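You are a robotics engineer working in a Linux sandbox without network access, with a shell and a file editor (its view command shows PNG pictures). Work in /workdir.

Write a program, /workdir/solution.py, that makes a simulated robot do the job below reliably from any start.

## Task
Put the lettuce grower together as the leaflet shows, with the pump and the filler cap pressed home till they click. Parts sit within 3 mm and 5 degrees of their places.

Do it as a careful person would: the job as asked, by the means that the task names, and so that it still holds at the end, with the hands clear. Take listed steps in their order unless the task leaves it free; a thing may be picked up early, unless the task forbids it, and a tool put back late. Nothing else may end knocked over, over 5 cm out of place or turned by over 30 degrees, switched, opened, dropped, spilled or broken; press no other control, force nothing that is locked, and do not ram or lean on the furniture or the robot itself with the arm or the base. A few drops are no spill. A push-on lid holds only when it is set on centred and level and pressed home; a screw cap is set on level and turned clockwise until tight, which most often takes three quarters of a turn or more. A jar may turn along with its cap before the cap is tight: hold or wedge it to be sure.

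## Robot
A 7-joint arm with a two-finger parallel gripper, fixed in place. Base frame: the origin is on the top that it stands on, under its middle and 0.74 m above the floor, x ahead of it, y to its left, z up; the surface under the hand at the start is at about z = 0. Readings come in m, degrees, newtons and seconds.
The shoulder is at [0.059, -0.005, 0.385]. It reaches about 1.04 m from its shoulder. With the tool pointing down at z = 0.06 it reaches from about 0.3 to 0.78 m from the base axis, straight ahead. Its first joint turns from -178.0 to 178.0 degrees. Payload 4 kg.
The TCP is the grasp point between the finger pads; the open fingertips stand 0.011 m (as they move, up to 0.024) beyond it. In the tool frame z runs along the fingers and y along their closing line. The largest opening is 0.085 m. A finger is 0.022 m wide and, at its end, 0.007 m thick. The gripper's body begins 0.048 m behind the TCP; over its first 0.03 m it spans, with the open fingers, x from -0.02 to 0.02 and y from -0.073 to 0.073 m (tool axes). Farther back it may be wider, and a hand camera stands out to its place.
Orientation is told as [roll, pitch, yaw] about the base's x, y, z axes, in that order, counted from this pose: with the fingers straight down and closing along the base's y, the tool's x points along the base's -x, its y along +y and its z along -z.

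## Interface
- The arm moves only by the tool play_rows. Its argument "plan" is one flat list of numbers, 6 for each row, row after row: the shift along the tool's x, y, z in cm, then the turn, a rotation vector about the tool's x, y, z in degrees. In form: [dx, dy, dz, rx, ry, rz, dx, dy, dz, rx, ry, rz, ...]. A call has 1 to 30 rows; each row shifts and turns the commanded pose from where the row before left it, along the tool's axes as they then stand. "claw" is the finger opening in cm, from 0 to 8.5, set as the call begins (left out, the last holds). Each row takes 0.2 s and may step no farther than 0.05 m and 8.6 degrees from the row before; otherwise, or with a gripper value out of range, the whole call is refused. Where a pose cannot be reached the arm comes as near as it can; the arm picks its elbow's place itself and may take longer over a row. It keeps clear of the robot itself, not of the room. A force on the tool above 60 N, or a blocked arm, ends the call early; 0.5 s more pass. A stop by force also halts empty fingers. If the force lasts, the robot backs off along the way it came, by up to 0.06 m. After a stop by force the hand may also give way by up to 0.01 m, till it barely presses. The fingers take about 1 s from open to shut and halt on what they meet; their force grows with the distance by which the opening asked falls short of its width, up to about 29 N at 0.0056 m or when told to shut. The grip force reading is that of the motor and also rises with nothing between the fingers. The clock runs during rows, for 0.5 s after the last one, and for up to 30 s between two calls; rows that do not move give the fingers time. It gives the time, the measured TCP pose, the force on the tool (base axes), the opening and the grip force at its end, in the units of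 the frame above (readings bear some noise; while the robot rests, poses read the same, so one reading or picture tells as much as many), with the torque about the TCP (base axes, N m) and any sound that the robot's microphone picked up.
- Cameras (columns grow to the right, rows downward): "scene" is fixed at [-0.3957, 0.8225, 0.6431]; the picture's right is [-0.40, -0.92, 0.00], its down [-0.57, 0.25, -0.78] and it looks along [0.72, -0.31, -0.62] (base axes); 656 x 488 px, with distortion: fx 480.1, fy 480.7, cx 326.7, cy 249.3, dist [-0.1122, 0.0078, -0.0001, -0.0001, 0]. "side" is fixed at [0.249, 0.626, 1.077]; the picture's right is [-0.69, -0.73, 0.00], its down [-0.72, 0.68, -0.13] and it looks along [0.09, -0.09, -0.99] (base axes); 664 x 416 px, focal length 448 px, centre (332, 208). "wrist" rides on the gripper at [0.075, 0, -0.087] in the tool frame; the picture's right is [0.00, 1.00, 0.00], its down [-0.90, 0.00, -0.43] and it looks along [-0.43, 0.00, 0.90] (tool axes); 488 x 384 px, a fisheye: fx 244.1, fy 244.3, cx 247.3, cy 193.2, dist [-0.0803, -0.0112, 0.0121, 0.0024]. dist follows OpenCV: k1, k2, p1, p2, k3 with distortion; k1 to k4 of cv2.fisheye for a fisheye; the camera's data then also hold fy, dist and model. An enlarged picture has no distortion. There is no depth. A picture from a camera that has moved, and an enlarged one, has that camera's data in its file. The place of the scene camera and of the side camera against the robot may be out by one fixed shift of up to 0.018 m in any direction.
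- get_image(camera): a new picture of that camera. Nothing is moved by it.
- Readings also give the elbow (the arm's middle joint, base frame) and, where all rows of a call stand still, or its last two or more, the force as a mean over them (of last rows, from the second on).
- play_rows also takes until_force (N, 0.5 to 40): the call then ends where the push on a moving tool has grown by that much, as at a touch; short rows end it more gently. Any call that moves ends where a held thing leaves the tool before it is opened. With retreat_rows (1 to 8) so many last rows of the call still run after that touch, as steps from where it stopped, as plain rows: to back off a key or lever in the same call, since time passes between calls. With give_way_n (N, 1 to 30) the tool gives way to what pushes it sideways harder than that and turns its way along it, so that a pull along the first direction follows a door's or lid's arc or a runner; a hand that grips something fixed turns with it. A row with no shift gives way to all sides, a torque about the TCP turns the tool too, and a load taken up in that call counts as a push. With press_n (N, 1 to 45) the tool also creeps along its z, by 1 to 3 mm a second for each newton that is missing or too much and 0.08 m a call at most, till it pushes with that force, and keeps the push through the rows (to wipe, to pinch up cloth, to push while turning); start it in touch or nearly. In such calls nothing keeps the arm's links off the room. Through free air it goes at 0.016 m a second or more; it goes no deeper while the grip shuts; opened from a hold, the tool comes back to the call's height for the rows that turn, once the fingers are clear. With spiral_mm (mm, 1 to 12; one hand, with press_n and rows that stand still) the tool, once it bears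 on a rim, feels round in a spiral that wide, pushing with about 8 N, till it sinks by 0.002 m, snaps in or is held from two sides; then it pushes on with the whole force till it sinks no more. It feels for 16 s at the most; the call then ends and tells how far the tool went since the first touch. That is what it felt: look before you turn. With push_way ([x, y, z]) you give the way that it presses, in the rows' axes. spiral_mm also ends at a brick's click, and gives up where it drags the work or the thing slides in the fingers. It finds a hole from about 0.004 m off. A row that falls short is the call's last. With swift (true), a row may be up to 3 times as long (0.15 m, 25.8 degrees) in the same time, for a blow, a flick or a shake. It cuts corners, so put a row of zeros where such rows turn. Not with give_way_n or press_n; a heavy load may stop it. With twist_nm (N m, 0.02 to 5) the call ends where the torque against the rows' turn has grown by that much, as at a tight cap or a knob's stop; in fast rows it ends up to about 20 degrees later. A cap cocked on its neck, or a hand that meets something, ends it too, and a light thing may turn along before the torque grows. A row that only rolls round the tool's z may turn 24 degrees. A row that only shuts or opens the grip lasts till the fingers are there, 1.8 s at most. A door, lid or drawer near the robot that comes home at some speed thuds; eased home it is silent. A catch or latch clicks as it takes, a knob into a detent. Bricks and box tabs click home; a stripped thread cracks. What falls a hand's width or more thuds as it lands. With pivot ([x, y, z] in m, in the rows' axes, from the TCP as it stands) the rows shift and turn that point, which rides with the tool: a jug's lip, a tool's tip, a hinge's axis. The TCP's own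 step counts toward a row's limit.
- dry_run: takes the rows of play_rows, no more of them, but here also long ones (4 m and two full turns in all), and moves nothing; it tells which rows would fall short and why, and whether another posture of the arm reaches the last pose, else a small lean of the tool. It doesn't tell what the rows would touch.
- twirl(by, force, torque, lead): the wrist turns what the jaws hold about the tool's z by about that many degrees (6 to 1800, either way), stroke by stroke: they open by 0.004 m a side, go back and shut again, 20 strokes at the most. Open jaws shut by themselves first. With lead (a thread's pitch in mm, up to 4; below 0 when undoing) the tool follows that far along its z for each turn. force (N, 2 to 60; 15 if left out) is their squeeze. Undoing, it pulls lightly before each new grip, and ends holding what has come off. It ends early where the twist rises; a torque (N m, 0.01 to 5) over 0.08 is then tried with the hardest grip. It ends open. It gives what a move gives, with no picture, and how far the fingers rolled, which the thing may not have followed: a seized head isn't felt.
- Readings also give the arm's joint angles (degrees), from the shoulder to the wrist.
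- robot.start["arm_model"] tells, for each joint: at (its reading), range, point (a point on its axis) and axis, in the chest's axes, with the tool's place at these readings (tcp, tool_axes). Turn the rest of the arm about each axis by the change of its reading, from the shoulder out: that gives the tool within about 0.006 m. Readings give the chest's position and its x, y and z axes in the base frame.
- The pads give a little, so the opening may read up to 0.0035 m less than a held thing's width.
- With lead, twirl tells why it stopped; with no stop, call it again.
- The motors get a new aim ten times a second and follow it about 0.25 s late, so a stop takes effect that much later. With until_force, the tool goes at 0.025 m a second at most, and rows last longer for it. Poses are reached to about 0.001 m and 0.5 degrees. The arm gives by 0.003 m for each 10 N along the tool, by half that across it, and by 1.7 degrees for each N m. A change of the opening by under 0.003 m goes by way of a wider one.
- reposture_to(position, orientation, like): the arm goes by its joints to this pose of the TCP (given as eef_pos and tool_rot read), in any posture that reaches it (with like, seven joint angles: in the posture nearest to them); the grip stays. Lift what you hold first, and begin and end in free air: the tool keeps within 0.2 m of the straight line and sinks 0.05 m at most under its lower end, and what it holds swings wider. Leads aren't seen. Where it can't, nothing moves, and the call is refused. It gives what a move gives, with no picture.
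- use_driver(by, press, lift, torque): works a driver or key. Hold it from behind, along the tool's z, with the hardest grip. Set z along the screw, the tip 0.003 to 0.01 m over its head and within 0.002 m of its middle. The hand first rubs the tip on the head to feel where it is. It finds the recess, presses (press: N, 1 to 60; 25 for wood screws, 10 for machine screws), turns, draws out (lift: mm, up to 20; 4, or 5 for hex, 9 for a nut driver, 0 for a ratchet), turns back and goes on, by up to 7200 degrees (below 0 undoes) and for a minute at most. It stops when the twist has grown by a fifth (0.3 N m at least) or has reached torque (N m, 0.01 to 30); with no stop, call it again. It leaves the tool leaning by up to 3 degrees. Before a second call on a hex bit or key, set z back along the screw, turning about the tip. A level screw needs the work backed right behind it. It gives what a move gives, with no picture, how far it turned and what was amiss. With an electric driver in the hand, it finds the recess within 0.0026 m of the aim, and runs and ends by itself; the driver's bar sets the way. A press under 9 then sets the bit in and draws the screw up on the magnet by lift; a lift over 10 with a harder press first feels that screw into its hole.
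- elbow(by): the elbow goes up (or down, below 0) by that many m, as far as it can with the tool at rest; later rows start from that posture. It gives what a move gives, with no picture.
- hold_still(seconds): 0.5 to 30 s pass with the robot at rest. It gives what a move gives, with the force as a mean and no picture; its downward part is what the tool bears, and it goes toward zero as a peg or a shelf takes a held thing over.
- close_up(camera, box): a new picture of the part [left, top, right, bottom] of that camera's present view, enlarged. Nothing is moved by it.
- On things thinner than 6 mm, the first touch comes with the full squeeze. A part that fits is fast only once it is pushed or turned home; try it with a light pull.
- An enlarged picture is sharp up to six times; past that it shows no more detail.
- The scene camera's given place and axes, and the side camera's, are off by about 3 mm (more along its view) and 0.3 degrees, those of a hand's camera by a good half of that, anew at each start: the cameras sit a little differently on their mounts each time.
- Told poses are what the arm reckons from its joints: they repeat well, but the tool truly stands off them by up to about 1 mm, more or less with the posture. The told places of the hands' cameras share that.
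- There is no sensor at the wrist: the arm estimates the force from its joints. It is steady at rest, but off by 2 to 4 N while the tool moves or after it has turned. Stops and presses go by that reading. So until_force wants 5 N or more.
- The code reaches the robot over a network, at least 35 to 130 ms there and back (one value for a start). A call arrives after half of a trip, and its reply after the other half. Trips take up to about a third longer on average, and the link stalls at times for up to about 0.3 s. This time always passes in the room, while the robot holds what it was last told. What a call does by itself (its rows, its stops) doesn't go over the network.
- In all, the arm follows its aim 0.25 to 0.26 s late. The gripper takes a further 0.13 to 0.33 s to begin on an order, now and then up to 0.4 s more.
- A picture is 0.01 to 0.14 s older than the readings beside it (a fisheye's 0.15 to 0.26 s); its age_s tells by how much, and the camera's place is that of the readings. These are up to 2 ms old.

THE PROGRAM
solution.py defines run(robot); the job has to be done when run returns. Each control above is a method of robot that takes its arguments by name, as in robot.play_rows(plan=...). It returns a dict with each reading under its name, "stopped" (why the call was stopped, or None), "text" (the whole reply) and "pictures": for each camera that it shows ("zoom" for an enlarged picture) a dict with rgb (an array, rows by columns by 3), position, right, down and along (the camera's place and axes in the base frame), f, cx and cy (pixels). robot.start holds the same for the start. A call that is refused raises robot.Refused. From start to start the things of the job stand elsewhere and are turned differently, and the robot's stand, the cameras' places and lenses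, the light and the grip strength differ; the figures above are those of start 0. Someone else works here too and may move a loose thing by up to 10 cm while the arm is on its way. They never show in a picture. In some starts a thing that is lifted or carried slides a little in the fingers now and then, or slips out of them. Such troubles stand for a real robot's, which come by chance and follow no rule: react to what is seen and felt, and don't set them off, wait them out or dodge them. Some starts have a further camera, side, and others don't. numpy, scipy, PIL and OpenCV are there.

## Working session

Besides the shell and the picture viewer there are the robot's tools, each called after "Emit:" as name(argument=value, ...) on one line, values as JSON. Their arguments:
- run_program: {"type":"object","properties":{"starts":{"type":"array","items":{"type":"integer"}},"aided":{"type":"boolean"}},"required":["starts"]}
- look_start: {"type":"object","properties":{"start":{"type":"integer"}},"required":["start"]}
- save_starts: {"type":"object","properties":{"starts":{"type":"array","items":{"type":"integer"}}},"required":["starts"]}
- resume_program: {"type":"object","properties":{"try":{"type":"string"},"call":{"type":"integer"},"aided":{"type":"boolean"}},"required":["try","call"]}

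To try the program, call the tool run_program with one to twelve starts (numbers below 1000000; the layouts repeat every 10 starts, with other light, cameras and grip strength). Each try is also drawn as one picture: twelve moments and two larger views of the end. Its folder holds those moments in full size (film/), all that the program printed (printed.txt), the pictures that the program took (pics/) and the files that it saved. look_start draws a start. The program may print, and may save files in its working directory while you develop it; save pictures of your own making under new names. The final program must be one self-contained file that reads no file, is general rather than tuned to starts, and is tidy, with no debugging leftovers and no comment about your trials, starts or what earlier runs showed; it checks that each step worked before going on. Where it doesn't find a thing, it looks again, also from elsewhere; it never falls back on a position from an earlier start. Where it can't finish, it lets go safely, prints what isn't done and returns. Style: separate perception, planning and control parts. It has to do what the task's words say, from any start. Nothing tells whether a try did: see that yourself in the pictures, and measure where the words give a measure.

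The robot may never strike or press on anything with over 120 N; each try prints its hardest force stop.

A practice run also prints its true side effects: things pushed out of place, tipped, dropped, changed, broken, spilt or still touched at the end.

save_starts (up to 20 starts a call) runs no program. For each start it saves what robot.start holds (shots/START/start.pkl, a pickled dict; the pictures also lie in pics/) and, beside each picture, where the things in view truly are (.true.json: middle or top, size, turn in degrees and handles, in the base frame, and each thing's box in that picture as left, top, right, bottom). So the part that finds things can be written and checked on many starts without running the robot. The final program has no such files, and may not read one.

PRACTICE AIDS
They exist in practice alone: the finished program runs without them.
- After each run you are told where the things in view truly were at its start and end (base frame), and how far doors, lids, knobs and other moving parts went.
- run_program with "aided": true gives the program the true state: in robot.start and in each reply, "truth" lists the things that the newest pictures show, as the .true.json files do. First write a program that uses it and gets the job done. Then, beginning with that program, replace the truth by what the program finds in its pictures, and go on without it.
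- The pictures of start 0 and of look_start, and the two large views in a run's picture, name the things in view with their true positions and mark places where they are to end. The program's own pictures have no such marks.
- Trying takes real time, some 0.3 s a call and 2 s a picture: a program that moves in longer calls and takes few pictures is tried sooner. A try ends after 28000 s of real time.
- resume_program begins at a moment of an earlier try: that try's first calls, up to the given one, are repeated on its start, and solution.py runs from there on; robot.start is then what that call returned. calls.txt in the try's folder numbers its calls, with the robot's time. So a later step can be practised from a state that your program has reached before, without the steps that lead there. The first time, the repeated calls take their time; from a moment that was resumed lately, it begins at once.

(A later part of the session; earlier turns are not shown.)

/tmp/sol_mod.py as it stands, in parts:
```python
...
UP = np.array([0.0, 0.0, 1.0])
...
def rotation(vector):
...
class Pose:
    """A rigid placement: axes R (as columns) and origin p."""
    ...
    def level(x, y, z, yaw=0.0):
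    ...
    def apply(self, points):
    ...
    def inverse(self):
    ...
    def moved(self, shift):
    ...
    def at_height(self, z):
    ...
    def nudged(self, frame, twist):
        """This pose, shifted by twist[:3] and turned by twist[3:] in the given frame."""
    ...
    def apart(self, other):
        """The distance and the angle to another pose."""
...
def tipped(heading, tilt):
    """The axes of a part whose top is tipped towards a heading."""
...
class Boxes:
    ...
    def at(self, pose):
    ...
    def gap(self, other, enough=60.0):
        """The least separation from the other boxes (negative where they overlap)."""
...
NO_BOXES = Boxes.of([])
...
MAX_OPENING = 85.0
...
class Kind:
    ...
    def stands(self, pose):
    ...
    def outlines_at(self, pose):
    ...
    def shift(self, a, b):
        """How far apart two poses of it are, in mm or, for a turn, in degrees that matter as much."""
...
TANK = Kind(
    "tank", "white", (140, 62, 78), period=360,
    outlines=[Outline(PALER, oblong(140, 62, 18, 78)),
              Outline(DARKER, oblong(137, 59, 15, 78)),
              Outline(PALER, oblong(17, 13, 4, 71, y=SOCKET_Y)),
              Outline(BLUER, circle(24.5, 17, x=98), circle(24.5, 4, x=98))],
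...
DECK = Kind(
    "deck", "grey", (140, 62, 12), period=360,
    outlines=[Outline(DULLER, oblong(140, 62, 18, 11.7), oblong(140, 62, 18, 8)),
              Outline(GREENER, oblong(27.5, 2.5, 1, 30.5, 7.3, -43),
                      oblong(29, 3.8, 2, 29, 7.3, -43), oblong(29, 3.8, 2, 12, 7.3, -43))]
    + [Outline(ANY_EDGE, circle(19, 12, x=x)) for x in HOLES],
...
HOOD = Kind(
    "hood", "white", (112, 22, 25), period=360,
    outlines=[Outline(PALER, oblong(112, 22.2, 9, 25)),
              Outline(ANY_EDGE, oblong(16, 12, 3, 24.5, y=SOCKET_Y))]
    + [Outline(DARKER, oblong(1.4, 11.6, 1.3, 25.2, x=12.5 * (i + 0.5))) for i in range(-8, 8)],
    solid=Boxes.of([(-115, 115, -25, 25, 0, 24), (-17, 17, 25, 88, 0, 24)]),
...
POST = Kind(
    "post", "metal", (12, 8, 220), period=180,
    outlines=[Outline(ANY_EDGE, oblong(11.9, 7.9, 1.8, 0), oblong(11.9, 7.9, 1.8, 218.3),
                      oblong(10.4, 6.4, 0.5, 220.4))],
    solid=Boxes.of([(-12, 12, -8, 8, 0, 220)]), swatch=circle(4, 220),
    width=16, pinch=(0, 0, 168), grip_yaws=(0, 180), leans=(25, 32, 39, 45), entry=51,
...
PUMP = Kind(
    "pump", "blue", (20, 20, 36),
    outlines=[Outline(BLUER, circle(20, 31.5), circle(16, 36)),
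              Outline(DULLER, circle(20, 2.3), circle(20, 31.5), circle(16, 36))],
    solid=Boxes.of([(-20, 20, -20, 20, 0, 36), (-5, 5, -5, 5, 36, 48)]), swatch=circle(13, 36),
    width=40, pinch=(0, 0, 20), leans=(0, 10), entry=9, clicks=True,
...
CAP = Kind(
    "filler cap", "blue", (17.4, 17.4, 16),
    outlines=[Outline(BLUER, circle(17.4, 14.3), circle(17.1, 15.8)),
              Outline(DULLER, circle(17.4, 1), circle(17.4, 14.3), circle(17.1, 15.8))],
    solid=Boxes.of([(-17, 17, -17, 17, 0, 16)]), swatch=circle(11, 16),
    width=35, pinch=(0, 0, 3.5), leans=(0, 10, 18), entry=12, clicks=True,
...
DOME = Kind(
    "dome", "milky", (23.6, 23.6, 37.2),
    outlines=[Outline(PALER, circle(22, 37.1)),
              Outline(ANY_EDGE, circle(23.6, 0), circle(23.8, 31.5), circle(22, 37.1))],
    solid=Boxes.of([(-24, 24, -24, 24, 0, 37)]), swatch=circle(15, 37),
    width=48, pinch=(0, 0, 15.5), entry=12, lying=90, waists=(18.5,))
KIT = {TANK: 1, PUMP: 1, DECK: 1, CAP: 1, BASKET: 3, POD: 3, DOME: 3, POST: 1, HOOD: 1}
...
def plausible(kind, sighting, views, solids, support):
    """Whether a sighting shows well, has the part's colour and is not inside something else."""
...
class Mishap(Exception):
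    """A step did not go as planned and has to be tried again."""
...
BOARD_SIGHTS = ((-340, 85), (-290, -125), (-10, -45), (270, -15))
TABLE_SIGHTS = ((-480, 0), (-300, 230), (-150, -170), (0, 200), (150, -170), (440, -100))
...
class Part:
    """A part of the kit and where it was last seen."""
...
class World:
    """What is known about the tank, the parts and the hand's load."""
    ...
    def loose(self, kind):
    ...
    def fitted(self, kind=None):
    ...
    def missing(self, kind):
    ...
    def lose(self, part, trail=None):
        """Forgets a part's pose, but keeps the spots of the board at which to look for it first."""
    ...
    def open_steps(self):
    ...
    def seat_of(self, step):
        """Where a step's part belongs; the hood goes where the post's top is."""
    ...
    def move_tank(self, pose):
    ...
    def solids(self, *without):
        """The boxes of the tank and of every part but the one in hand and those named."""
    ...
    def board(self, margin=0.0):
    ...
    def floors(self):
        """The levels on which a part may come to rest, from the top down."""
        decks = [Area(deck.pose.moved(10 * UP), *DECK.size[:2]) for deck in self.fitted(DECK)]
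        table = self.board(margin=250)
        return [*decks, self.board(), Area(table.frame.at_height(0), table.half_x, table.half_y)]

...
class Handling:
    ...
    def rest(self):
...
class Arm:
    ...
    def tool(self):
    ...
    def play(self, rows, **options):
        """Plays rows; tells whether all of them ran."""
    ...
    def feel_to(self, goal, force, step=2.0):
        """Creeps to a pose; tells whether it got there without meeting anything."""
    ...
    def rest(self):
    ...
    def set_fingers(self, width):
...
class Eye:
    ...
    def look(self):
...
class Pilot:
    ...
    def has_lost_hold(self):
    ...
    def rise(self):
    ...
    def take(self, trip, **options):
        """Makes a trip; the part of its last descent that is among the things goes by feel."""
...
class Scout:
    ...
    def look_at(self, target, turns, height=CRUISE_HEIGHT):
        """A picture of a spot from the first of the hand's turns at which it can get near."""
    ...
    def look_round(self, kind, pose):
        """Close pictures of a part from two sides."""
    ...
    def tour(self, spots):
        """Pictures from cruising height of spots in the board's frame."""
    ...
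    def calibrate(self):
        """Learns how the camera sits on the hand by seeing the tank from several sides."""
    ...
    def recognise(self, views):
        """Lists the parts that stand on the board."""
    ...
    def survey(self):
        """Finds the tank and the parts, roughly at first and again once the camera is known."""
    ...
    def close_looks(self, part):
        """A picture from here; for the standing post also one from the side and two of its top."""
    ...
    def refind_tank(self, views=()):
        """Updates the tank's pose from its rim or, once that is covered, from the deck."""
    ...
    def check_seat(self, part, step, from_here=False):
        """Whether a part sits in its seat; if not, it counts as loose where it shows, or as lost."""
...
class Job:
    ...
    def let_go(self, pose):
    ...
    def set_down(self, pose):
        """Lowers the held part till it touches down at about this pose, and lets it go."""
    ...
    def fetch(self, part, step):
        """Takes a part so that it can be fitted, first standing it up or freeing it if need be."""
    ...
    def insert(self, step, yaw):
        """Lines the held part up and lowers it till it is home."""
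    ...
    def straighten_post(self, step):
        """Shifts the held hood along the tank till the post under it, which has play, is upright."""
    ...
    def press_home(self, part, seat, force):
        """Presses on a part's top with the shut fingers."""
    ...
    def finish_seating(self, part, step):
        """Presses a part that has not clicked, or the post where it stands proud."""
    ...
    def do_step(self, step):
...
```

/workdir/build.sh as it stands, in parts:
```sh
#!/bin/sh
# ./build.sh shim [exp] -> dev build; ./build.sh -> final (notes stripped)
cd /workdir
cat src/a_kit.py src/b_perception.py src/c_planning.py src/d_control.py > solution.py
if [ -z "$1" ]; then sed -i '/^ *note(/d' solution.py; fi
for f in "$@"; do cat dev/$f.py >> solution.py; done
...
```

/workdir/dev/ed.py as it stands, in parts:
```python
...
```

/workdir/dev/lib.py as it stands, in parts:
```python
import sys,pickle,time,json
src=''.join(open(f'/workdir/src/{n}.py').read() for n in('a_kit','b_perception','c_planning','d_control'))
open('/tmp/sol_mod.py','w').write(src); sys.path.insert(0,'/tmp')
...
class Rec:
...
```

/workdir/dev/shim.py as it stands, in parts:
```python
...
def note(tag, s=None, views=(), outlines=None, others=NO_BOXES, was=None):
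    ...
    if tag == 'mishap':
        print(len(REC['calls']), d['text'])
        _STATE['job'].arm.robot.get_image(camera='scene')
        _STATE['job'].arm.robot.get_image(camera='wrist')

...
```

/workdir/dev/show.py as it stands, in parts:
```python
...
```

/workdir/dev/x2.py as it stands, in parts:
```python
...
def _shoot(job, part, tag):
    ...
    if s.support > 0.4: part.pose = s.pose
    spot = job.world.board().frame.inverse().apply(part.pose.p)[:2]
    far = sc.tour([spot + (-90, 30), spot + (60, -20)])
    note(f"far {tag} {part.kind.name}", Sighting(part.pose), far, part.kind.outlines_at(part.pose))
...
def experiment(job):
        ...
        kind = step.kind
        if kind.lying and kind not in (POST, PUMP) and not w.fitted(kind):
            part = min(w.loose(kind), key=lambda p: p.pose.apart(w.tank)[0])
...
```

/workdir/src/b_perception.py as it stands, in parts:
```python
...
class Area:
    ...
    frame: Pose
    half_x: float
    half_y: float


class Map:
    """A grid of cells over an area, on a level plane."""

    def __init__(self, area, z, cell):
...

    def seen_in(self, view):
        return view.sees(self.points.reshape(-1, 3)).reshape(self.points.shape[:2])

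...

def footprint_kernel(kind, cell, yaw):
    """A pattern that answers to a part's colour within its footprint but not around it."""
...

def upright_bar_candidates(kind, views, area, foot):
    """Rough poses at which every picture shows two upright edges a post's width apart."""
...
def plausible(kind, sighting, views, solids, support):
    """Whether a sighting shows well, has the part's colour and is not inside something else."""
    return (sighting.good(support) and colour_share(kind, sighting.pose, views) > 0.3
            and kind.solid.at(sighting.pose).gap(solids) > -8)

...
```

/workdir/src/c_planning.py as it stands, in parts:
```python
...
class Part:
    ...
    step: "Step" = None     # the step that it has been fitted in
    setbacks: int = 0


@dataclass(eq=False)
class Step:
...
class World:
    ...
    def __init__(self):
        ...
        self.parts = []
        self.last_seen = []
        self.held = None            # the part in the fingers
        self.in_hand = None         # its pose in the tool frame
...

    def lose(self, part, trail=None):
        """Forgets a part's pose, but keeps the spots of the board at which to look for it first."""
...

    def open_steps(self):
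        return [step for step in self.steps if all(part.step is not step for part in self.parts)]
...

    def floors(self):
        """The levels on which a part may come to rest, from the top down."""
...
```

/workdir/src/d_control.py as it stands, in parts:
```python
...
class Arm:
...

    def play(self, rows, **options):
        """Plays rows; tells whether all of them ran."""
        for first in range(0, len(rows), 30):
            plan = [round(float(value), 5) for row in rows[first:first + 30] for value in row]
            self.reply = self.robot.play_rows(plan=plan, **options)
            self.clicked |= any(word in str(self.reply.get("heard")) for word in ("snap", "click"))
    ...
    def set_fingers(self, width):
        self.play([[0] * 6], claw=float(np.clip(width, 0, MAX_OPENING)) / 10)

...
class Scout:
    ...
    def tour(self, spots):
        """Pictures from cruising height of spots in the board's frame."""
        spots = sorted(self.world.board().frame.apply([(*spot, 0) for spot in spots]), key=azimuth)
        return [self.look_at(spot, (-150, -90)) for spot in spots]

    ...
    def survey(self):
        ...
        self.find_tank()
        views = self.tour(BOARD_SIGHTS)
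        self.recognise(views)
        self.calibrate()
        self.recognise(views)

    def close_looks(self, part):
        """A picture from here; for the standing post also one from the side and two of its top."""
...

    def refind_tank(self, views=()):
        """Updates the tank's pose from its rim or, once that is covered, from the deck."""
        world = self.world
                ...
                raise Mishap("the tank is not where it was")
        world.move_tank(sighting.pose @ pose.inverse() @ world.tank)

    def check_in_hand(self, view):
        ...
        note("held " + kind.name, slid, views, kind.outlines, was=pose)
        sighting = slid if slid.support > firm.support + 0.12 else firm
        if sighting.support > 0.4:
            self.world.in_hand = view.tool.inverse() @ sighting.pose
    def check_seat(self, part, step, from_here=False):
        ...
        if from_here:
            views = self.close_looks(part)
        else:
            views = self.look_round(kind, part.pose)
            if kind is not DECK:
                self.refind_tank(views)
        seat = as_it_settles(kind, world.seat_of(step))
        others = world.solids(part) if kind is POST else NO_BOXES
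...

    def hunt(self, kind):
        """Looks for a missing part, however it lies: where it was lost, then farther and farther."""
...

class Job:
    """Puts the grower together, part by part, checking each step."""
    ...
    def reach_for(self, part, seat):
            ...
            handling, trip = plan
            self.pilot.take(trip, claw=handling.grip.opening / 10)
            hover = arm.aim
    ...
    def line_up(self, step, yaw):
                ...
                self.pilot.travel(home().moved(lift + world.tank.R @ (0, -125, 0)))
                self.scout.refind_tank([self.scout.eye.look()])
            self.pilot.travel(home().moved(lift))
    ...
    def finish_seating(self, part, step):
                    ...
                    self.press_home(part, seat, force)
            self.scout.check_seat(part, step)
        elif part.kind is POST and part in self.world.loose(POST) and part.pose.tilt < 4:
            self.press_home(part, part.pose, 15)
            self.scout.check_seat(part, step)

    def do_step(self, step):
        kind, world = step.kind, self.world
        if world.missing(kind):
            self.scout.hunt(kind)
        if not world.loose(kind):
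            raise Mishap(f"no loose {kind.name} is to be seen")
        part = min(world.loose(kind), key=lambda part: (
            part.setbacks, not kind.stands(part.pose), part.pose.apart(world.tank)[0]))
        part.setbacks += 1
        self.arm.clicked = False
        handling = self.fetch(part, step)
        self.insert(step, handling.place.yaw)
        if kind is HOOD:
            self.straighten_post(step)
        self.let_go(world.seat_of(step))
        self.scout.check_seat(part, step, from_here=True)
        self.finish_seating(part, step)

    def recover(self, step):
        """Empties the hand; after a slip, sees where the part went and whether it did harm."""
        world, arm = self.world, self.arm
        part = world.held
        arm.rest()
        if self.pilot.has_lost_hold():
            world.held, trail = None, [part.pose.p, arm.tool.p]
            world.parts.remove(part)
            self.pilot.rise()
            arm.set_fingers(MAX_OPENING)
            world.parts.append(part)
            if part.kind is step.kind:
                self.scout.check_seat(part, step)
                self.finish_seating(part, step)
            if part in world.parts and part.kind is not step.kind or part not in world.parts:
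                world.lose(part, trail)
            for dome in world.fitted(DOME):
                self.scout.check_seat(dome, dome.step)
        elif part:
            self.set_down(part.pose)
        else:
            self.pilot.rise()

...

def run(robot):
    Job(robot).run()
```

```bash
cd /workdir/dev && cat > /tmp/e1.py <<'EOF'
import sys; sys.path.insert(0,'/workdir/dev')
from ed import *
block('b_perception','def footprint_kernel','def upright_bar_candidates','''def patch_kernel(half, cell, yaw):
    """A pattern that answers to a colour within a disc or an oblong, but not around it."""
    reach = int((np.linalg.norm(half) + 25) / cell)
    x, y = np.meshgrid(*[np.arange(-reach, reach + 1) * cell] * 2)
    if half[0] != half[1]:
        c, s = np.cos(np.radians(yaw)), np.sin(np.radians(yaw))
        outside = np.maximum(np.abs(c * x + s * y) - half[0], np.abs(c * y - s * x) - half[1])
    else:
        outside = np.hypot(x, y) - half[0]
    body, border = outside < 0, (outside > 5) & (outside < 20)
    return (body / body.sum() - border / border.sum()).astype(np.float32)


def colour_patches(kind, views, area, z, half, others=NO_BOXES):
    """Level poses on a plane at which a patch of this half size has a part's colour."""
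    plane = Map(area, z, cell=4)
    seen = [plane.seen_in(view, others) for view in views]
    match = sum(view.match(kind.colour, plane.points) * mask
                for view, mask in zip(views, seen)) / np.maximum(sum(seen), 1)
    yaws = np.arange(0, 180, 6) if kind.period else [0]
    scores = np.stack([cv2.filter2D(match.astype(np.float32), -1, patch_kernel(half, 4, yaw))
                       for yaw in yaws])
    turns = area.frame.yaw + np.array(yaws)[scores.argmax(0)]
    return [Pose.level(*plane.points[cell], turns[cell])
            for cell in plane.peaks(scores.max(0), half[1], 3 * KIT[kind] + 3, least=0.15)]


def coloured_candidates(kind, views, area, foot):
    """Rough poses at which a patch has a standing part's colour and footprint."""
    z = foot + kind.size[2] * (1 if kind.period or kind is DOME else 0.6)
    return [patch.at_height(foot) @ Pose.level(0, 0, 0, flip)
            for patch in colour_patches(kind, views, area, z, kind.size[:2])
            for flip in ((0, 180) if kind.period else (0,))]


''')
sub('b_perception','''    def seen_in(self, view):
        return view.sees(self.points.reshape(-1, 3)).reshape(self.points.shape[:2])''','''    def seen_in(self, view, others=NO_BOXES):
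        return view.sees(self.points.reshape(-1, 3), others).reshape(self.points.shape[:2])''',
'''    half_x: float
    half_y: float

''','''    half_x: float
    half_y: float

    def covers(self, point):
        return (np.abs(self.frame.inverse().apply(point)[:2]) < (self.half_x, self.half_y)).all()

''',
'''    return (sighting.good(support) and colour_share(kind, sighting.pose, views) > 0.3
            and kind.solid.at(sighting.pose).gap(solids) > -8)''','''    return (sighting.good(support) and kind.solid.at(sighting.pose).gap(solids) > -8
            and (sighting.support > 0.75 or colour_share(kind, sighting.pose, views) > 0.3))''')
open('/workdir/src/b_perception.py','a').write('''

def resting_axes(kind, heading):
    """The ways in which a part may rest on a level; a long one runs along the heading."""
    if kind is POST:
        return [tipped(heading + turn, 90) @ rotation(spin * UP)
                for turn in (-4, 0, 4) for spin in (0, 90)]
    if kind.period:
        return [tipped(heading + turn + flip, 0) for turn in (-3, 0, 3) for flip in (0, 180)]
    return [tipped(0, 0), tipped(0, 180), *(tipped(turn, kind.lying) for turn in range(0, 360, 15))]


def leaning_axes(kind, heading):
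    """The ways in which a part may lean on something."""
    if kind.period:
        return [rotation(tilt * rotation(way * UP)[0]) @ axes
                for axes in resting_axes(kind, heading)[2:4] for tilt in (8, 16, 25)
                for way in range(0, 360, 45)]
    return [tipped(turn, tilt) for tilt in range(15, 180, 15)
            for turn in np.linspace(0, 360, int(19 * np.sin(np.radians(tilt))) + 2)[1:]]


def best_placed(kind, poses, shifts, views, others, count):
    """Those few of the poses that match the pictures best, each at its best shift."""
    scored = []
    for pose in poses:
        frame = Pose(p=pose.apply(kind.middle))
        score = sweep(kind.outlines_at(pose)[:5], pose, views, shifts, frame, others, depth=3)
        scored.append((score.max(), pose.nudged(frame, shifts[score.argmax()])))
    return [pose for _, pose in sorted(scored, key=lambda entry: -entry[0])[:count]]


def merit(kind, sighting, views):
    return sighting.support + 0.3 * colour_share(kind, sighting.pose, views)


def find_resting(kind, patch, views, others):
    """The best sighting of a part that rests, any way up, on the level of a pose and near it."""
    poses = [kind.resting(axes, patch.p) for axes in resting_axes(kind, patch.yaw)]
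    poses = best_placed(kind, poses, twist_grid((21, 3), (21, 3), 0, 0, 0, 0), views, others, 5)
    return max((locate(kind, pose, views, span=4, others=others) for pose in poses),
               key=lambda sighting: merit(kind, sighting, views))


def find_leaning(kind, patch, views, others):
    """The best sighting of a part that leans, at any height, near a pose."""
    poses = [Pose(axes, patch.p - axes @ kind.middle) for axes in leaning_axes(kind, patch.yaw)]
    shifts = twist_grid((20, 5), (20, 5), (30, 6), 0, 0, 0)
    poses = best_placed(kind, [pose.moved(30 * UP) for pose in poses], shifts, views, others, 5)
    return max((locate_freely(kind, pose, views, others) for pose in poses),
               key=lambda sighting: merit(kind, sighting, views))


def fallen_patches(kind, views, floors, solids):
    """Level poses on the floors at which a fallen part may be, each with a sighting, best first."""
    half, thickness = ((110, 11), 16) if kind is POST else (kind.size[:2], min(kind.size))
    found = []
    for number, floor in enumerate(floors):
        z = floor.frame.p[2]
        for patch in colour_patches(kind, views, floor, z + thickness, half, solids):
            if not any(higher.covers(patch.p) for higher in floors[:number]):
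                found.append((patch.at_height(z), find_resting(kind, patch.at_height(z), views, solids)))
    return sorted(found, key=lambda entry: -merit(kind, entry[1], views))


def identify(kind, patch, views, solids):
    """How a part lies or leans near a pose on a floor, from close pictures from two sides."""
    resting = find_resting(kind, patch, views, solids)
    if resting.support > 0.8:
        return resting
    leaning = find_leaning(kind, patch, views, solids)
    return leaning if leaning.support > resting.support + 0.12 else resting
''')
sub('c_planning','''        decks = [Area(deck.pose.moved(10 * UP), *DECK.size[:2]) for deck in self.fitted(DECK)]
        table = self.board(margin=250)
        return [*decks, self.board(), Area(table.frame.at_height(0), table.half_x, table.half_y)]''',
'''        inside = self.tank.moved((82 if self.fitted(DECK) else 4) * UP)
        table = self.board(margin=250)
        return [Area(inside, *TANK.size[:2]), self.board(),
                Area(table.frame.at_height(0), table.half_x, table.half_y)]''')
EOF
python3 /tmp/e1.py && cat > t_ident.py <<'EOF'
from lib import *
import re
T=[]
for run in sys.argv[1].split(','):
    r=Rec(run)
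    for n in r.notes:
        if not re.search(sys.argv[2],n['tag']) or 'pose' not in n: continue
        kind=KINDS[kind_of(n['tag'])]; V=r.views(n); w=world_of(n); P=Pose(*n['pose']); c=P.apply(kind.middle)
        part=min([p for p in w.parts if p.kind is kind],key=lambda p:np.linalg.norm(p.pose.apply(kind.middle)-c),default=None)
        if part and np.linalg.norm(part.pose.apply(kind.middle)-c)<25: w.parts.remove(part)
        t=time.time()
        if 'far' in n['tag']:
            F=fallen_patches(kind,V,w.floors(),w.solids())
            print(run,n['tag'],[(int(np.linalg.norm(p.p[:2]-c[:2])),round(merit(kind,s,V),2),int(s.pose.tilt)) for p,s in F[:6]],f'{time.time()-t:.1f}s')
        else:
            patch=Pose.level(c[0]+6,c[1]-5,12,P.yaw)
            a=find_resting(kind,patch,V,w.solids()); t1=time.time(); b=find_leaning(kind,patch,V,w.solids())
            print(run,n['tag'],'rest',fmt(a),int(a.pose.tilt),f'c{colour_share(kind,a.pose,V):.2f} {t1-t:.1f}s','| lean',fmt(b),int(b.pose.tilt),f'{time.time()-t1:.1f}s',true_err(kind.name,a.pose,n['truth']))
            for v in V: T.append(label(overlay(v,[(kind.outlines_at(a.pose),a.pose)],340,(c,45)),n['tag']))
if T: mont(T,4)
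EOF
cat >> lib.py <<'EOF'
def world_of(n):
    s=n['snap']; P=lambda p:p and Pose(*p); w=World(); w.tank,w.first_tank=P(s['tank']),P(s['first'])
    w.parts=[Part(KINDS[k],P(a),None if st is None else w.steps[st]) for k,a,st,h in s['parts']]
    w.held=next((p for p,q in zip(w.parts,s['parts']) if q[3]),None); w.in_hand=P(s['in_hand']); return w
EOF
python3 t_ident.py 022,023,024 '^(close|far) '
```

```text
022 close lying pump rest (292.5,412.1,31.7 y179.6) s0.87 f0.81 v1.00 89 c0.28 1.0s | lean (292.5,412.0,31.0 y179.3) s0.88 f0.80 v1.00 88 3.8s (array([ 0.5, -0.7,  0.7]), 0, 92)
022 far lying pump [(3, np.float64(0.92), 89), (160, np.float64(0.6), 89), (72, np.float64(0.48), 89)] 3.0s
023 close lying pump rest (293.7,403.1,31.7 y-179.5) s0.91 f0.89 v1.00 89 c0.28 0.7s | lean (293.8,403.1,31.3 y-179.6) s0.91 f0.87 v1.00 88 3.7s (array([-0.3, -0.1, -0.3]), 0, 90)
023 far lying pump [(0, np.float64(0.89), 0), (151, np.float64(0.65), 89), (71, np.float64(0.48), 89)] 2.5s
023 close lying filler cap rest (79.1,412.8,29.4 y-30.7) s0.82 f0.73 v1.00 89 c0.94 0.5s | lean (79.2,412.7,29.2 y-30.5) s0.85 f0.72 v1.00 89 2.4s (array([ 0. , -0.3, -0.6]), 0, 90)
023 far lying filler cap [(1, np.float64(1.09), 89)] 1.1s
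024 close lying filler cap rest (119.7,559.0,29.4 y179.3) s0.82 f0.67 v1.00 89 c0.58 0.5s | lean (119.8,558.5,28.0 y179.1) s0.82 f0.67 v1.00 90 2.4s (array([-0.3,  0.1, -0.6]), 0, 90)
024 far lying filler cap [(2, np.float64(0.93), 89)] 1.1s
024 close inverted filler cap rest (112.1,556.1,12.0 y-0.0) s0.69 f0.66 v1.00 0 c1.00 0.5s | lean (106.8,554.3,25.9 y23.0) s0.61 f0.52 v1.00 135 2.5s (array([ 0.1, -0.9,  0. ]), 0, 180)
024 far inverted filler cap [(2, np.float64(1.2), 0)] 1.1s
```

View /workdir/v.png

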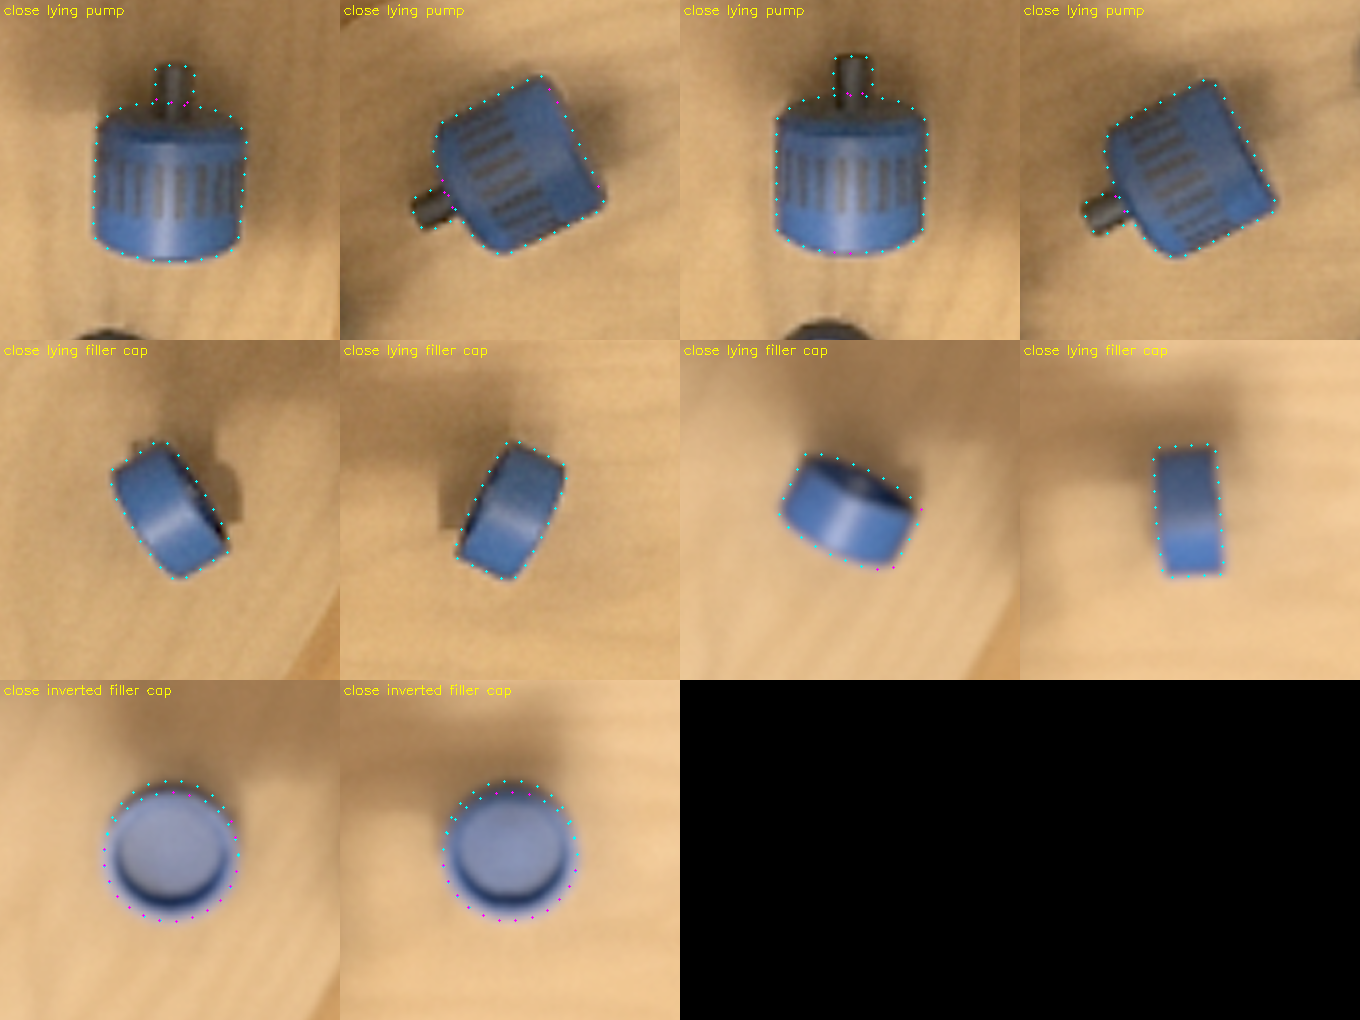

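```bash
cd /workdir/dev && cat > /tmp/e2.py <<'EOF'
import sys; sys.path.insert(0,'/workdir/dev')
from ed import *
sub('d_control','''        """Plays rows; tells whether all of them ran."""
''','''        """Plays rows; tells whether all of them ran."""
        if width is not None:
            options["claw"] = float(np.clip(width, 0, MAX_OPENING)) / 10
''','def play(self, rows, **options):','def play(self, rows, width=None, **options):',
'self.play([[0] * 6], claw=float(np.clip(width, 0, MAX_OPENING)) / 10)','self.play([[0] * 6], width)',
'self.pilot.take(trip, claw=handling.grip.opening / 10)','self.pilot.take(trip, width=handling.grip.opening)',
'''    def refind_tank(self, views=()):
        """Updates the tank's pose from its rim or, once that is covered, from the deck."""''',
'''    def refind_tank(self, views=(), least=0.0):
        """Updates the tank's pose from its rim or, once that is covered, from the deck.

        A poor view is trusted only with a shift of more than least.
        """''',
'''        world.move_tank(sighting.pose @ pose.inverse() @ world.tank)''','''        elif kind.shift(sighting.pose, pose) < least:
            return
        world.move_tank(sighting.pose @ pose.inverse() @ world.tank)''',
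'self.scout.refind_tank([self.scout.eye.look()])','self.scout.refind_tank([self.scout.eye.look()], least=5)',
'''        sighting = slid if slid.support > firm.support + 0.12 else firm
''','''        sighting = slid if kind in (DECK, HOOD) or slid.support > firm.support + 0.12 else firm
''',
'''            views = self.close_looks(part)
        else:
            views = self.look_round(kind, part.pose)
            if kind is not DECK:
                self.refind_tank(views)
''','''            views = self.close_looks(part)
        else:
            views = self.look_round(kind, part.pose)
        if kind is PUMP or not from_here and kind is not DECK:
            self.refind_tank(views)
''')
block('d_control','    def hunt(self, kind):','class Job:','''    def check_open_seats(self, kind):
        """Whether a lost part has dropped into a seat that is meant for it."""
        world = self.world
        for step in world.open_steps():
            if step.kind is kind and np.linalg.norm((world.seat_of(step).p - world.trail[1])[:2]) < 50:
                part = Part(kind, world.seat_of(step), fell=True)
                world.parts.append(part)
                self.check_seat(part, step)
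                if part in world.parts:
                    return part
        return None

    def hunt(self, kind):
        """Looks for a missing part, however it lies: where it was lost, then farther and farther."""
        world, tried = self.world, []
        for spots in (world.spots_along_trail(), BOARD_SIGHTS, TABLE_SIGHTS):
            views = self.tour(spots)
            found = [(patch, guess)
                     for patch, guess in fallen_patches(kind, views, world.floors(), world.solids())
                     if all(patch.apart(other)[0] > 20 for other in tried)]
            for patch, guess in found[:3]:
                note("guess " + kind.name, guess, views, kind.outlines_at(guess.pose))
                tried.append(patch)
                close = self.look_round(kind, guess.pose)
                sighting = identify(kind, patch, close, world.solids())
                note("found " + kind.name, sighting, close, kind.outlines_at(sighting.pose))
                if plausible(kind, sighting, close, world.solids(), 0.55):
                    world.parts.append(Part(kind, sighting.pose, fell=True))
                    return


''')
sub('d_control','''    def check_open_seats(self, kind):
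        """Whether a lost part has dropped into a seat that is meant for it."""
        world = self.world
        for step in world.open_steps():
            if step.kind is kind and np.linalg.norm((world.seat_of(step).p - world.trail[1])[:2]) < 50:
                part = Part(kind, world.seat_of(step), fell=True)
                world.parts.append(part)
                self.check_seat(part, step)
                if part in world.parts:
                    return part
        return None

''','')
block('d_control','    def do_step(self, step):','def run(robot):','''    def do_step(self, step):
        kind, world = step.kind, self.world
        if world.missing(kind):
            self.scout.hunt(kind)
        if not world.loose(kind):
            raise Mishap(f"no loose {kind.name} is to be seen")
        part = min(world.loose(kind), key=lambda part: (
            part.setbacks, not kind.stands(part.pose), part.pose.apart(world.tank)[0]))
        part.setbacks += 1
        self.arm.clicked = False
        handling = self.fetch(part, step)
        self.insert(step, handling.place.yaw)
        if kind is HOOD:
            self.straighten_post(step)
        self.let_go(world.seat_of(step))
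        self.scout.check_seat(part, step, from_here=True)
        self.finish_seating(part, step)
        if not part.step:
            raise Mishap(f"the {kind.name} does not sit in its place")

    # ---- the job as a whole -----------------------------------------------------

    def after_slip(self):
        """Sees whether a part that has left the fingers fell into its seat or onto a dome."""
        world, part, spot = self.world, self.world.held, self.arm.tool.p
        step = world.open_steps()[0]
        world.held = None
        world.lose(part, spot)
        self.pilot.rise()
        self.arm.set_fingers(MAX_OPENING)
        if part.kind is step.kind and np.linalg.norm((world.seat_of(step).p - spot)[:2]) < 60:
            found = Part(part.kind, part.pose, fell=True)
            world.parts.append(found)
            self.scout.check_seat(found, step)
            self.finish_seating(found, step)
        for dome in world.fitted(DOME):
            self.scout.check_seat(dome, dome.step)

    def empty_hand(self):
        """Puts back whatever a step that went wrong has left in the fingers."""
        if self.world.held:
            self.arm.rest()
            if self.pilot.has_lost_hold():
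                self.after_slip()
            else:
                self.set_down(self.world.held.pose)

    def advance(self):
        """Does what is next."""
        if self.world.held:
            self.empty_hand()
        elif not self.world.surveyed:
            self.scout.survey()
        else:
            self.do_step(self.world.open_steps()[0])

    def withdraw(self):
        """Leaves anything still held on what is under it, and takes the hand clear."""
        arm = self.arm
        try:
            if self.world.held:
                arm.feel_to(arm.aim.at_height(0), force=6, step=4)
                self.let_go(arm.tool @ self.world.in_hand)
            self.pilot.rise()
        except (Mishap, arm.robot.Refused) as mishap:
            print("The hand is not clear:", mishap)

    def report(self):
        steps = self.world.open_steps()
        if steps:
            print("Not fitted:", ", ".join(step.kind.name for step in steps))
        for part in self.world.fitted():
            if part.kind.clicks and not part.clicked:
                print(f"The {part.kind.name} is in its place, but no click was heard.")
        if not steps:
            print("The grower is put together.")

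    def run(self):
        failures = {}
        while self.world.open_steps() and max(failures.values(), default=0) < 7:
            step = self.world.open_steps()[0]
            try:
                self.advance()
            except (Mishap, self.arm.robot.Refused) as mishap:
                note("mishap", str(mishap))
                print(f"Setback with the {step.kind.name}: {mishap}")
                failures[step] = failures.get(step, 0) + 1
                self.arm.aim = self.arm.tool
        self.withdraw()
        self.report()


''')
sub('d_control','''        self.calibrate()
        self.recognise(views)
''','''        self.calibrate()
        self.recognise(views)
        self.world.surveyed = True
''','''            self.scout.check_seat(part, step)
        elif part.kind is POST and''','''            self.scout.check_seat(part, step)
        elif part.kind is POST and''',
'''            self.press_home(part, part.pose, 15)
            self.scout.check_seat(part, step)
''','''            self.press_home(part, part.pose, 15)
            self.scout.check_seat(part, step)
        part.clicked = self.arm.clicked
''',
'''        """Pictures from cruising height of spots in the board's frame."""
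        spots = sorted(self.world.board().frame.apply([(*spot, 0) for spot in spots]), key=azimuth)
        return [self.look_at(spot, (-150, -90)) for spot in spots]''','''        """Pictures of spots from cruising height."""
        return [self.look_at(spot, (-150, -90)) for spot in sorted(spots, key=azimuth)]''',
'views = self.tour(BOARD_SIGHTS)','views = self.tour(self.world.on_board(BOARD_SIGHTS))',
'for spots in (world.spots_along_trail(), BOARD_SIGHTS, TABLE_SIGHTS):','for spots in (world.trail, world.on_board(BOARD_SIGHTS), world.on_board(TABLE_SIGHTS)):')
sub('c_planning','''    setbacks: int = 0
''','''    setbacks: int = 0
    fell: bool = False
    clicked: bool = False
''','''        self.last_seen = []
''','''        self.surveyed = False
        self.trail = []             # spots at which to look first for a lost part
''')
block('c_planning','    def lose(self, part, trail=None):','    def open_steps','''    def lose(self, part, spot=None):
        """Forgets a part, which may be anywhere from its last pose to a spot where it was missed."""
        start = part.pose.p
        way = np.zeros(3) if spot is None else spot - start
        aside = 40 * self.tank.R[:, 0]
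        self.trail = [(start + 0.3 * way - aside) * (1, 1, 0), (start + 0.8 * way + aside) * (1, 1, 0)]
        self.parts.remove(part)

''')
sub('c_planning','''    def floors(self):''','''    def on_board(self, spots):
        return self.board().frame.apply([(*spot, 0) for spot in spots])

    def floors(self):''')
sub('../dev/shim',"        print(len(REC['calls']), d['text'])\n","        print(len(REC['calls']), end=' ')\n")
sub('../dev/x2','''    spot = job.world.board().frame.inverse().apply(part.pose.p)[:2]
    far = sc.tour([spot + (-90, 30), spot + (60, -20)])''','''    spot = part.pose.p * (1, 1, 0)
    far = sc.tour([spot + (90, -30, 0), spot + (-60, 20, 0)])''',"kind not in (POST, PUMP)","kind not in (POST, PUMP, CAP)")
EOF
python3 /tmp/e2.py && cd .. && ./build.sh shim x2
```

```text
(no output)
```

Emit:
run_program(starts=[21,22], aided=true)

```text
start 21: the program ran to its end; ended at 218 s after 124 calls; force stops 0; side effects: none; picture: runs/025_start21/film.png
truly, at the start (base frame, m): grow deck middle [0.138, 0.298, 0.027], turned -90.0 degrees; net basket middle [0.572, 0.203, 0.04], turned -180.0 degrees; seed pod middle [0.567, 0.293, 0.043], turned -180.0 degrees; clear dome middle [0.452, 0.403, 0.031], turned -180.0 degrees; net basket middle [0.652, 0.203, 0.04], turned -180.0 degrees; seed pod middle [0.647, 0.293, 0.043], turned -180.0 degrees; clear dome middle [0.537, 0.403, 0.031], turned -180.0 degrees; net basket middle [0.732, 0.203, 0.04], turned -180.0 degrees; seed pod middle [0.727, 0.293, 0.043], turned -180.0 degrees; clear dome middle [0.622, 0.403, 0.031], turned -180.0 degrees; lamp post middle [0.737, 0.403, 0.122], turned -180.0 degrees; lamp hood middle [-0.012, 0.303, 0.024], turned -90.0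 degrees; water pump middle [0.267, 0.398, 0.036], turned -180.0 degrees; filler cap middle [0.347, 0.398, 0.02], turned -180.0 degrees; grower tank middle [0.372, 0.245, 0.051], turned -180.0 degrees; grower board middle [0.362, 0.303, 0.019], turned -180.0 degrees
truly, at the end (base frame, m): grow deck middle [0.373, 0.258, 0.097], turned 180.0 degrees; net basket middle [0.313, 0.407, 0.032], turned -144.0 degrees; seed pod middle [0.567, 0.293, 0.043], turned -180.0 degrees; clear dome middle [0.452, 0.403, 0.031], turned -180.0 degrees; net basket middle [0.652, 0.203, 0.04], turned -180.0 degrees; seed pod middle [0.647, 0.293, 0.043], turned -180.0 degrees; clear dome middle [0.537, 0.403, 0.031], turned -180.0 degrees; net basket middle [0.732, 0.203, 0.04], turned -180.0 degrees; seed pod middle [0.727, 0.293, 0.043], turned -180.0 degrees; clear dome middle [0.622, 0.403, 0.031], turned -180.0 degrees; lamp post middle [0.737, 0.403, 0.122], turned -180.0 degrees; lamp hood middle [-0.012, 0.303, 0.024], turned -90.0 degrees; water pump middle [0.274, 0.258, 0.044], turned -180.0 degrees; filler cap middle [0.268, 0.258, 0.102], turned -122.0 degrees; grower board middle [0.362, 0.303, 0.019], turned -180.0 degrees; grower tank middle [0.372, 0.245, 0.051], turned 180.0 degrees
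Traceback (most recent call last):
  File "solution.py", line 2177, in run
    globals().get('experiment', Job.run)(job)
    ~~~~~~~~~~~~~~~~~~~~~~~~~~~~~~~~~~~~^^^^^
  File "solution.py", line 2214, in experiment
    _turn(job, part, 180); _shoot(job, part, 'inverted')
    ~~~~~^^^^^^^^^^^^^^^^
  File "solution.py", line 2204, in _turn
    job.take_hold(part, h.grip); job.set_down(h.rest)
                        ^^^^^^
AttributeError: 'NoneType' object has no attribute 'grip'

start 22: the program ran to its end; ended at 204 s after 114 calls; force stops 0; side effects: none; picture: runs/025_start22/film.png
truly, at the start (base frame, m): grow deck middle [0.088, 0.448, 0.027], turned -90.0 degrees; net basket middle [0.522, 0.353, 0.04], turned -180.0 degrees; seed pod middle [0.517, 0.443, 0.043], turned -180.0 degrees; clear dome middle [0.402, 0.553, 0.031], turned -180.0 degrees; net basket middle [0.602, 0.353, 0.04], turned -180.0 degrees; seed pod middle [0.597, 0.443, 0.043], turned -180.0 degrees; clear dome middle [0.487, 0.553, 0.031], turned -180.0 degrees; net basket middle [0.682, 0.353, 0.04], turned -180.0 degrees; seed pod middle [0.677, 0.443, 0.043], turned -180.0 degrees; clear dome middle [0.572, 0.553, 0.031], turned -180.0 degrees; lamp post middle [0.687, 0.553, 0.122], turned -180.0 degrees; lamp hood middle [-0.061, 0.453, 0.024], turned -90.0 degrees; water pump middle [0.217, 0.548, 0.036], turned -180.0 degrees; filler cap middle [0.297, 0.548, 0.02], turned -180.0 degrees
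truly, at the end (base frame, m): grow deck middle [0.322, 0.409, 0.097], turned 180.0 degrees; net basket middle [0.074, 0.518, 0.032], turned -144.0 degrees; seed pod middle [0.517, 0.443, 0.043], turned 180.0 degrees; clear dome middle [0.402, 0.553, 0.031], turned 180.0 degrees; net basket middle [0.602, 0.353, 0.04], turned 180.0 degrees; seed pod middle [0.597, 0.443, 0.043], turned 180.0 degrees; clear dome middle [0.487, 0.553, 0.031], turned 180.0 degrees; net basket middle [0.682, 0.353, 0.04], turned 180.0 degrees; seed pod middle [0.677, 0.443, 0.043], turned 180.0 degrees; clear dome middle [0.572, 0.553, 0.031], turned 180.0 degrees; lamp post middle [0.687, 0.553, 0.122], turned 180.0 degrees; lamp hood middle [-0.061, 0.453, 0.024], turned -90.0 degrees; water pump middle [0.224, 0.408, 0.044], turned -180.0 degrees; filler cap middle [0.217, 0.409, 0.102], turned -180.0 degrees
Traceback (most recent call last):
  File "solution.py", line 2177, in run
    globals().get('experiment', Job.run)(job)
    ~~~~~~~~~~~~~~~~~~~~~~~~~~~~~~~~~~~~^^^^^
  File "solution.py", line 2214, in experiment
    _turn(job, part, 180); _shoot(job, part, 'inverted')
    ~~~~~^^^^^^^^^^^^^^^^
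  File "solution.py", line 2204, in _turn
    job.take_hold(part, h.grip); job.set_down(h.rest)
                        ^^^^^^
AttributeError: 'NoneType' object has no attribute 'grip'
```

```bash
cd /workdir/dev && python3 show.py 025_start22 'deck|insert|basket|set down' | tail -22; python3 t_ident.py 025_start21,025_start22 '^(close|far) '
```

```text
  18 survey basket     s0.80 f0.76 v0.80 err [-1.3  1.1 -0.5] y0.0 tilt 0.0/0
  18 survey basket     s0.71 f0.66 v0.61 err [-1.5  0.8 -0.5] y0.0 tilt 0.0/0
  26 survey deck       s0.74 f0.73 v0.98 err [-0.3 -0.9  0. ] y-0.1 tilt 0.0/0
  26 survey basket     s0.81 f0.79 v0.85 err [-0.   0.2 -0.5] y0.0 tilt 0.0/0
  26 survey basket     s0.76 f0.66 v0.80 err [-0.3  0.  -0.5] y0.0 tilt 0.0/0
  26 survey basket     s0.76 f0.73 v0.64 err [-0.1 -0.5 -0.5] y0.0 tilt 0.0/0
  44 insert: proud 0.1 F [1.0, 1.6, 1.3] click True
  51 refind deck       s0.97 f0.90 v0.81 err [-0.  -0.6  0. ] y0.1 tilt 0.0/0
  57 between deck      s0.91 f0.82 v0.53 err [ 0.1 -0.7  0. ] y0.0 tilt 0.0/0
  62 rough deck        s0.81 f0.58 v0.46 err [ 0.5  0.1 -1. ] y0.2 tilt 0.4/0 d [ 1.5 -0.2 -0.5]
  62 firm deck         s0.53 f0.51 v0.46 err [-0.7  0.3 -0.6] y0.4 tilt 0.0/0 d [ 0.3  0.2 -0.1]
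  62 held deck         s0.81 f0.59 v0.46 err [ 0.5  0.1 -1. ] y0.2 tilt 0.5/0 d [ 1.5 -0.2 -0.5]
  65 insert: proud -0.5 F [-0.7, 1.1, 0.8] click False
  68 verify deck       s0.76 f0.34 v0.70 err [ 0.3 -0.1 -0.4] y-0.0 tilt 0.8/0 d [ 0.3  0.4 -0.4]
  82 base deck         s0.95 f0.79 v0.42 err [0.5 0.2 0. ] y-0.2 tilt 0.0/0
  86 insert: proud 0.6 F [-0.7, 0.2, -1.2] click True
  91 refind basket     s0.76 f0.66 v1.00 err [ 0.9 -0.4 -0.5] y0.0 tilt 0.0/0
  97 between basket    s0.96 f0.91 v1.00 err [ 0.9 -0.8 -0.5] y0.0 tilt 0.0/0
 103 set down: 0.7 [-0.2, 0.1, -0.2]
 109 close lying basket s0.51 f0.39 v1.00 err [ 1.7 -0.9 -0.1] y0.0 tilt 75.0/75 d [ 1.3 -2.1  0. ]
 113 far lying basket  s0.00 f0.00 v0.00 err [ 1.7 -0.9 -0.1] y0.0 tilt 75.0/75
calls 113 time 203.5
025_start21 close lying basket rest (336.3,393.3,24.8 y150.3) s0.70 f0.61 v1.00 75 c0.95 0.5s | lean (336.4,393.4,25.9 y150.3) s0.72 f0.61 v1.00 78 2.8s (array([ 0.2, -0.5, -0.1]), 0, 75)
025_start21 far lying basket [(2, np.float64(0.9), 75), (664, np.float64(0.68), 75), (101, np.float64(0.25), 75)] 2.1s
025_start22 close lying basket rest (98.3,503.3,24.8 y148.9) s0.50 f0.41 v1.00 75 c0.93 0.6s | lean (98.2,503.5,25.7 y149.5) s0.57 f0.40 v1.00 79 3.3s (array([ 1.6, -0.9, -0.1]), 0, 75)
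025_start22 far lying basket [(6, np.float64(0.8), 75), (844, np.float64(0.57), 75), (800, np.float64(0.56), 75), (239, np.float64(0.3), 75)] 2.3s
```

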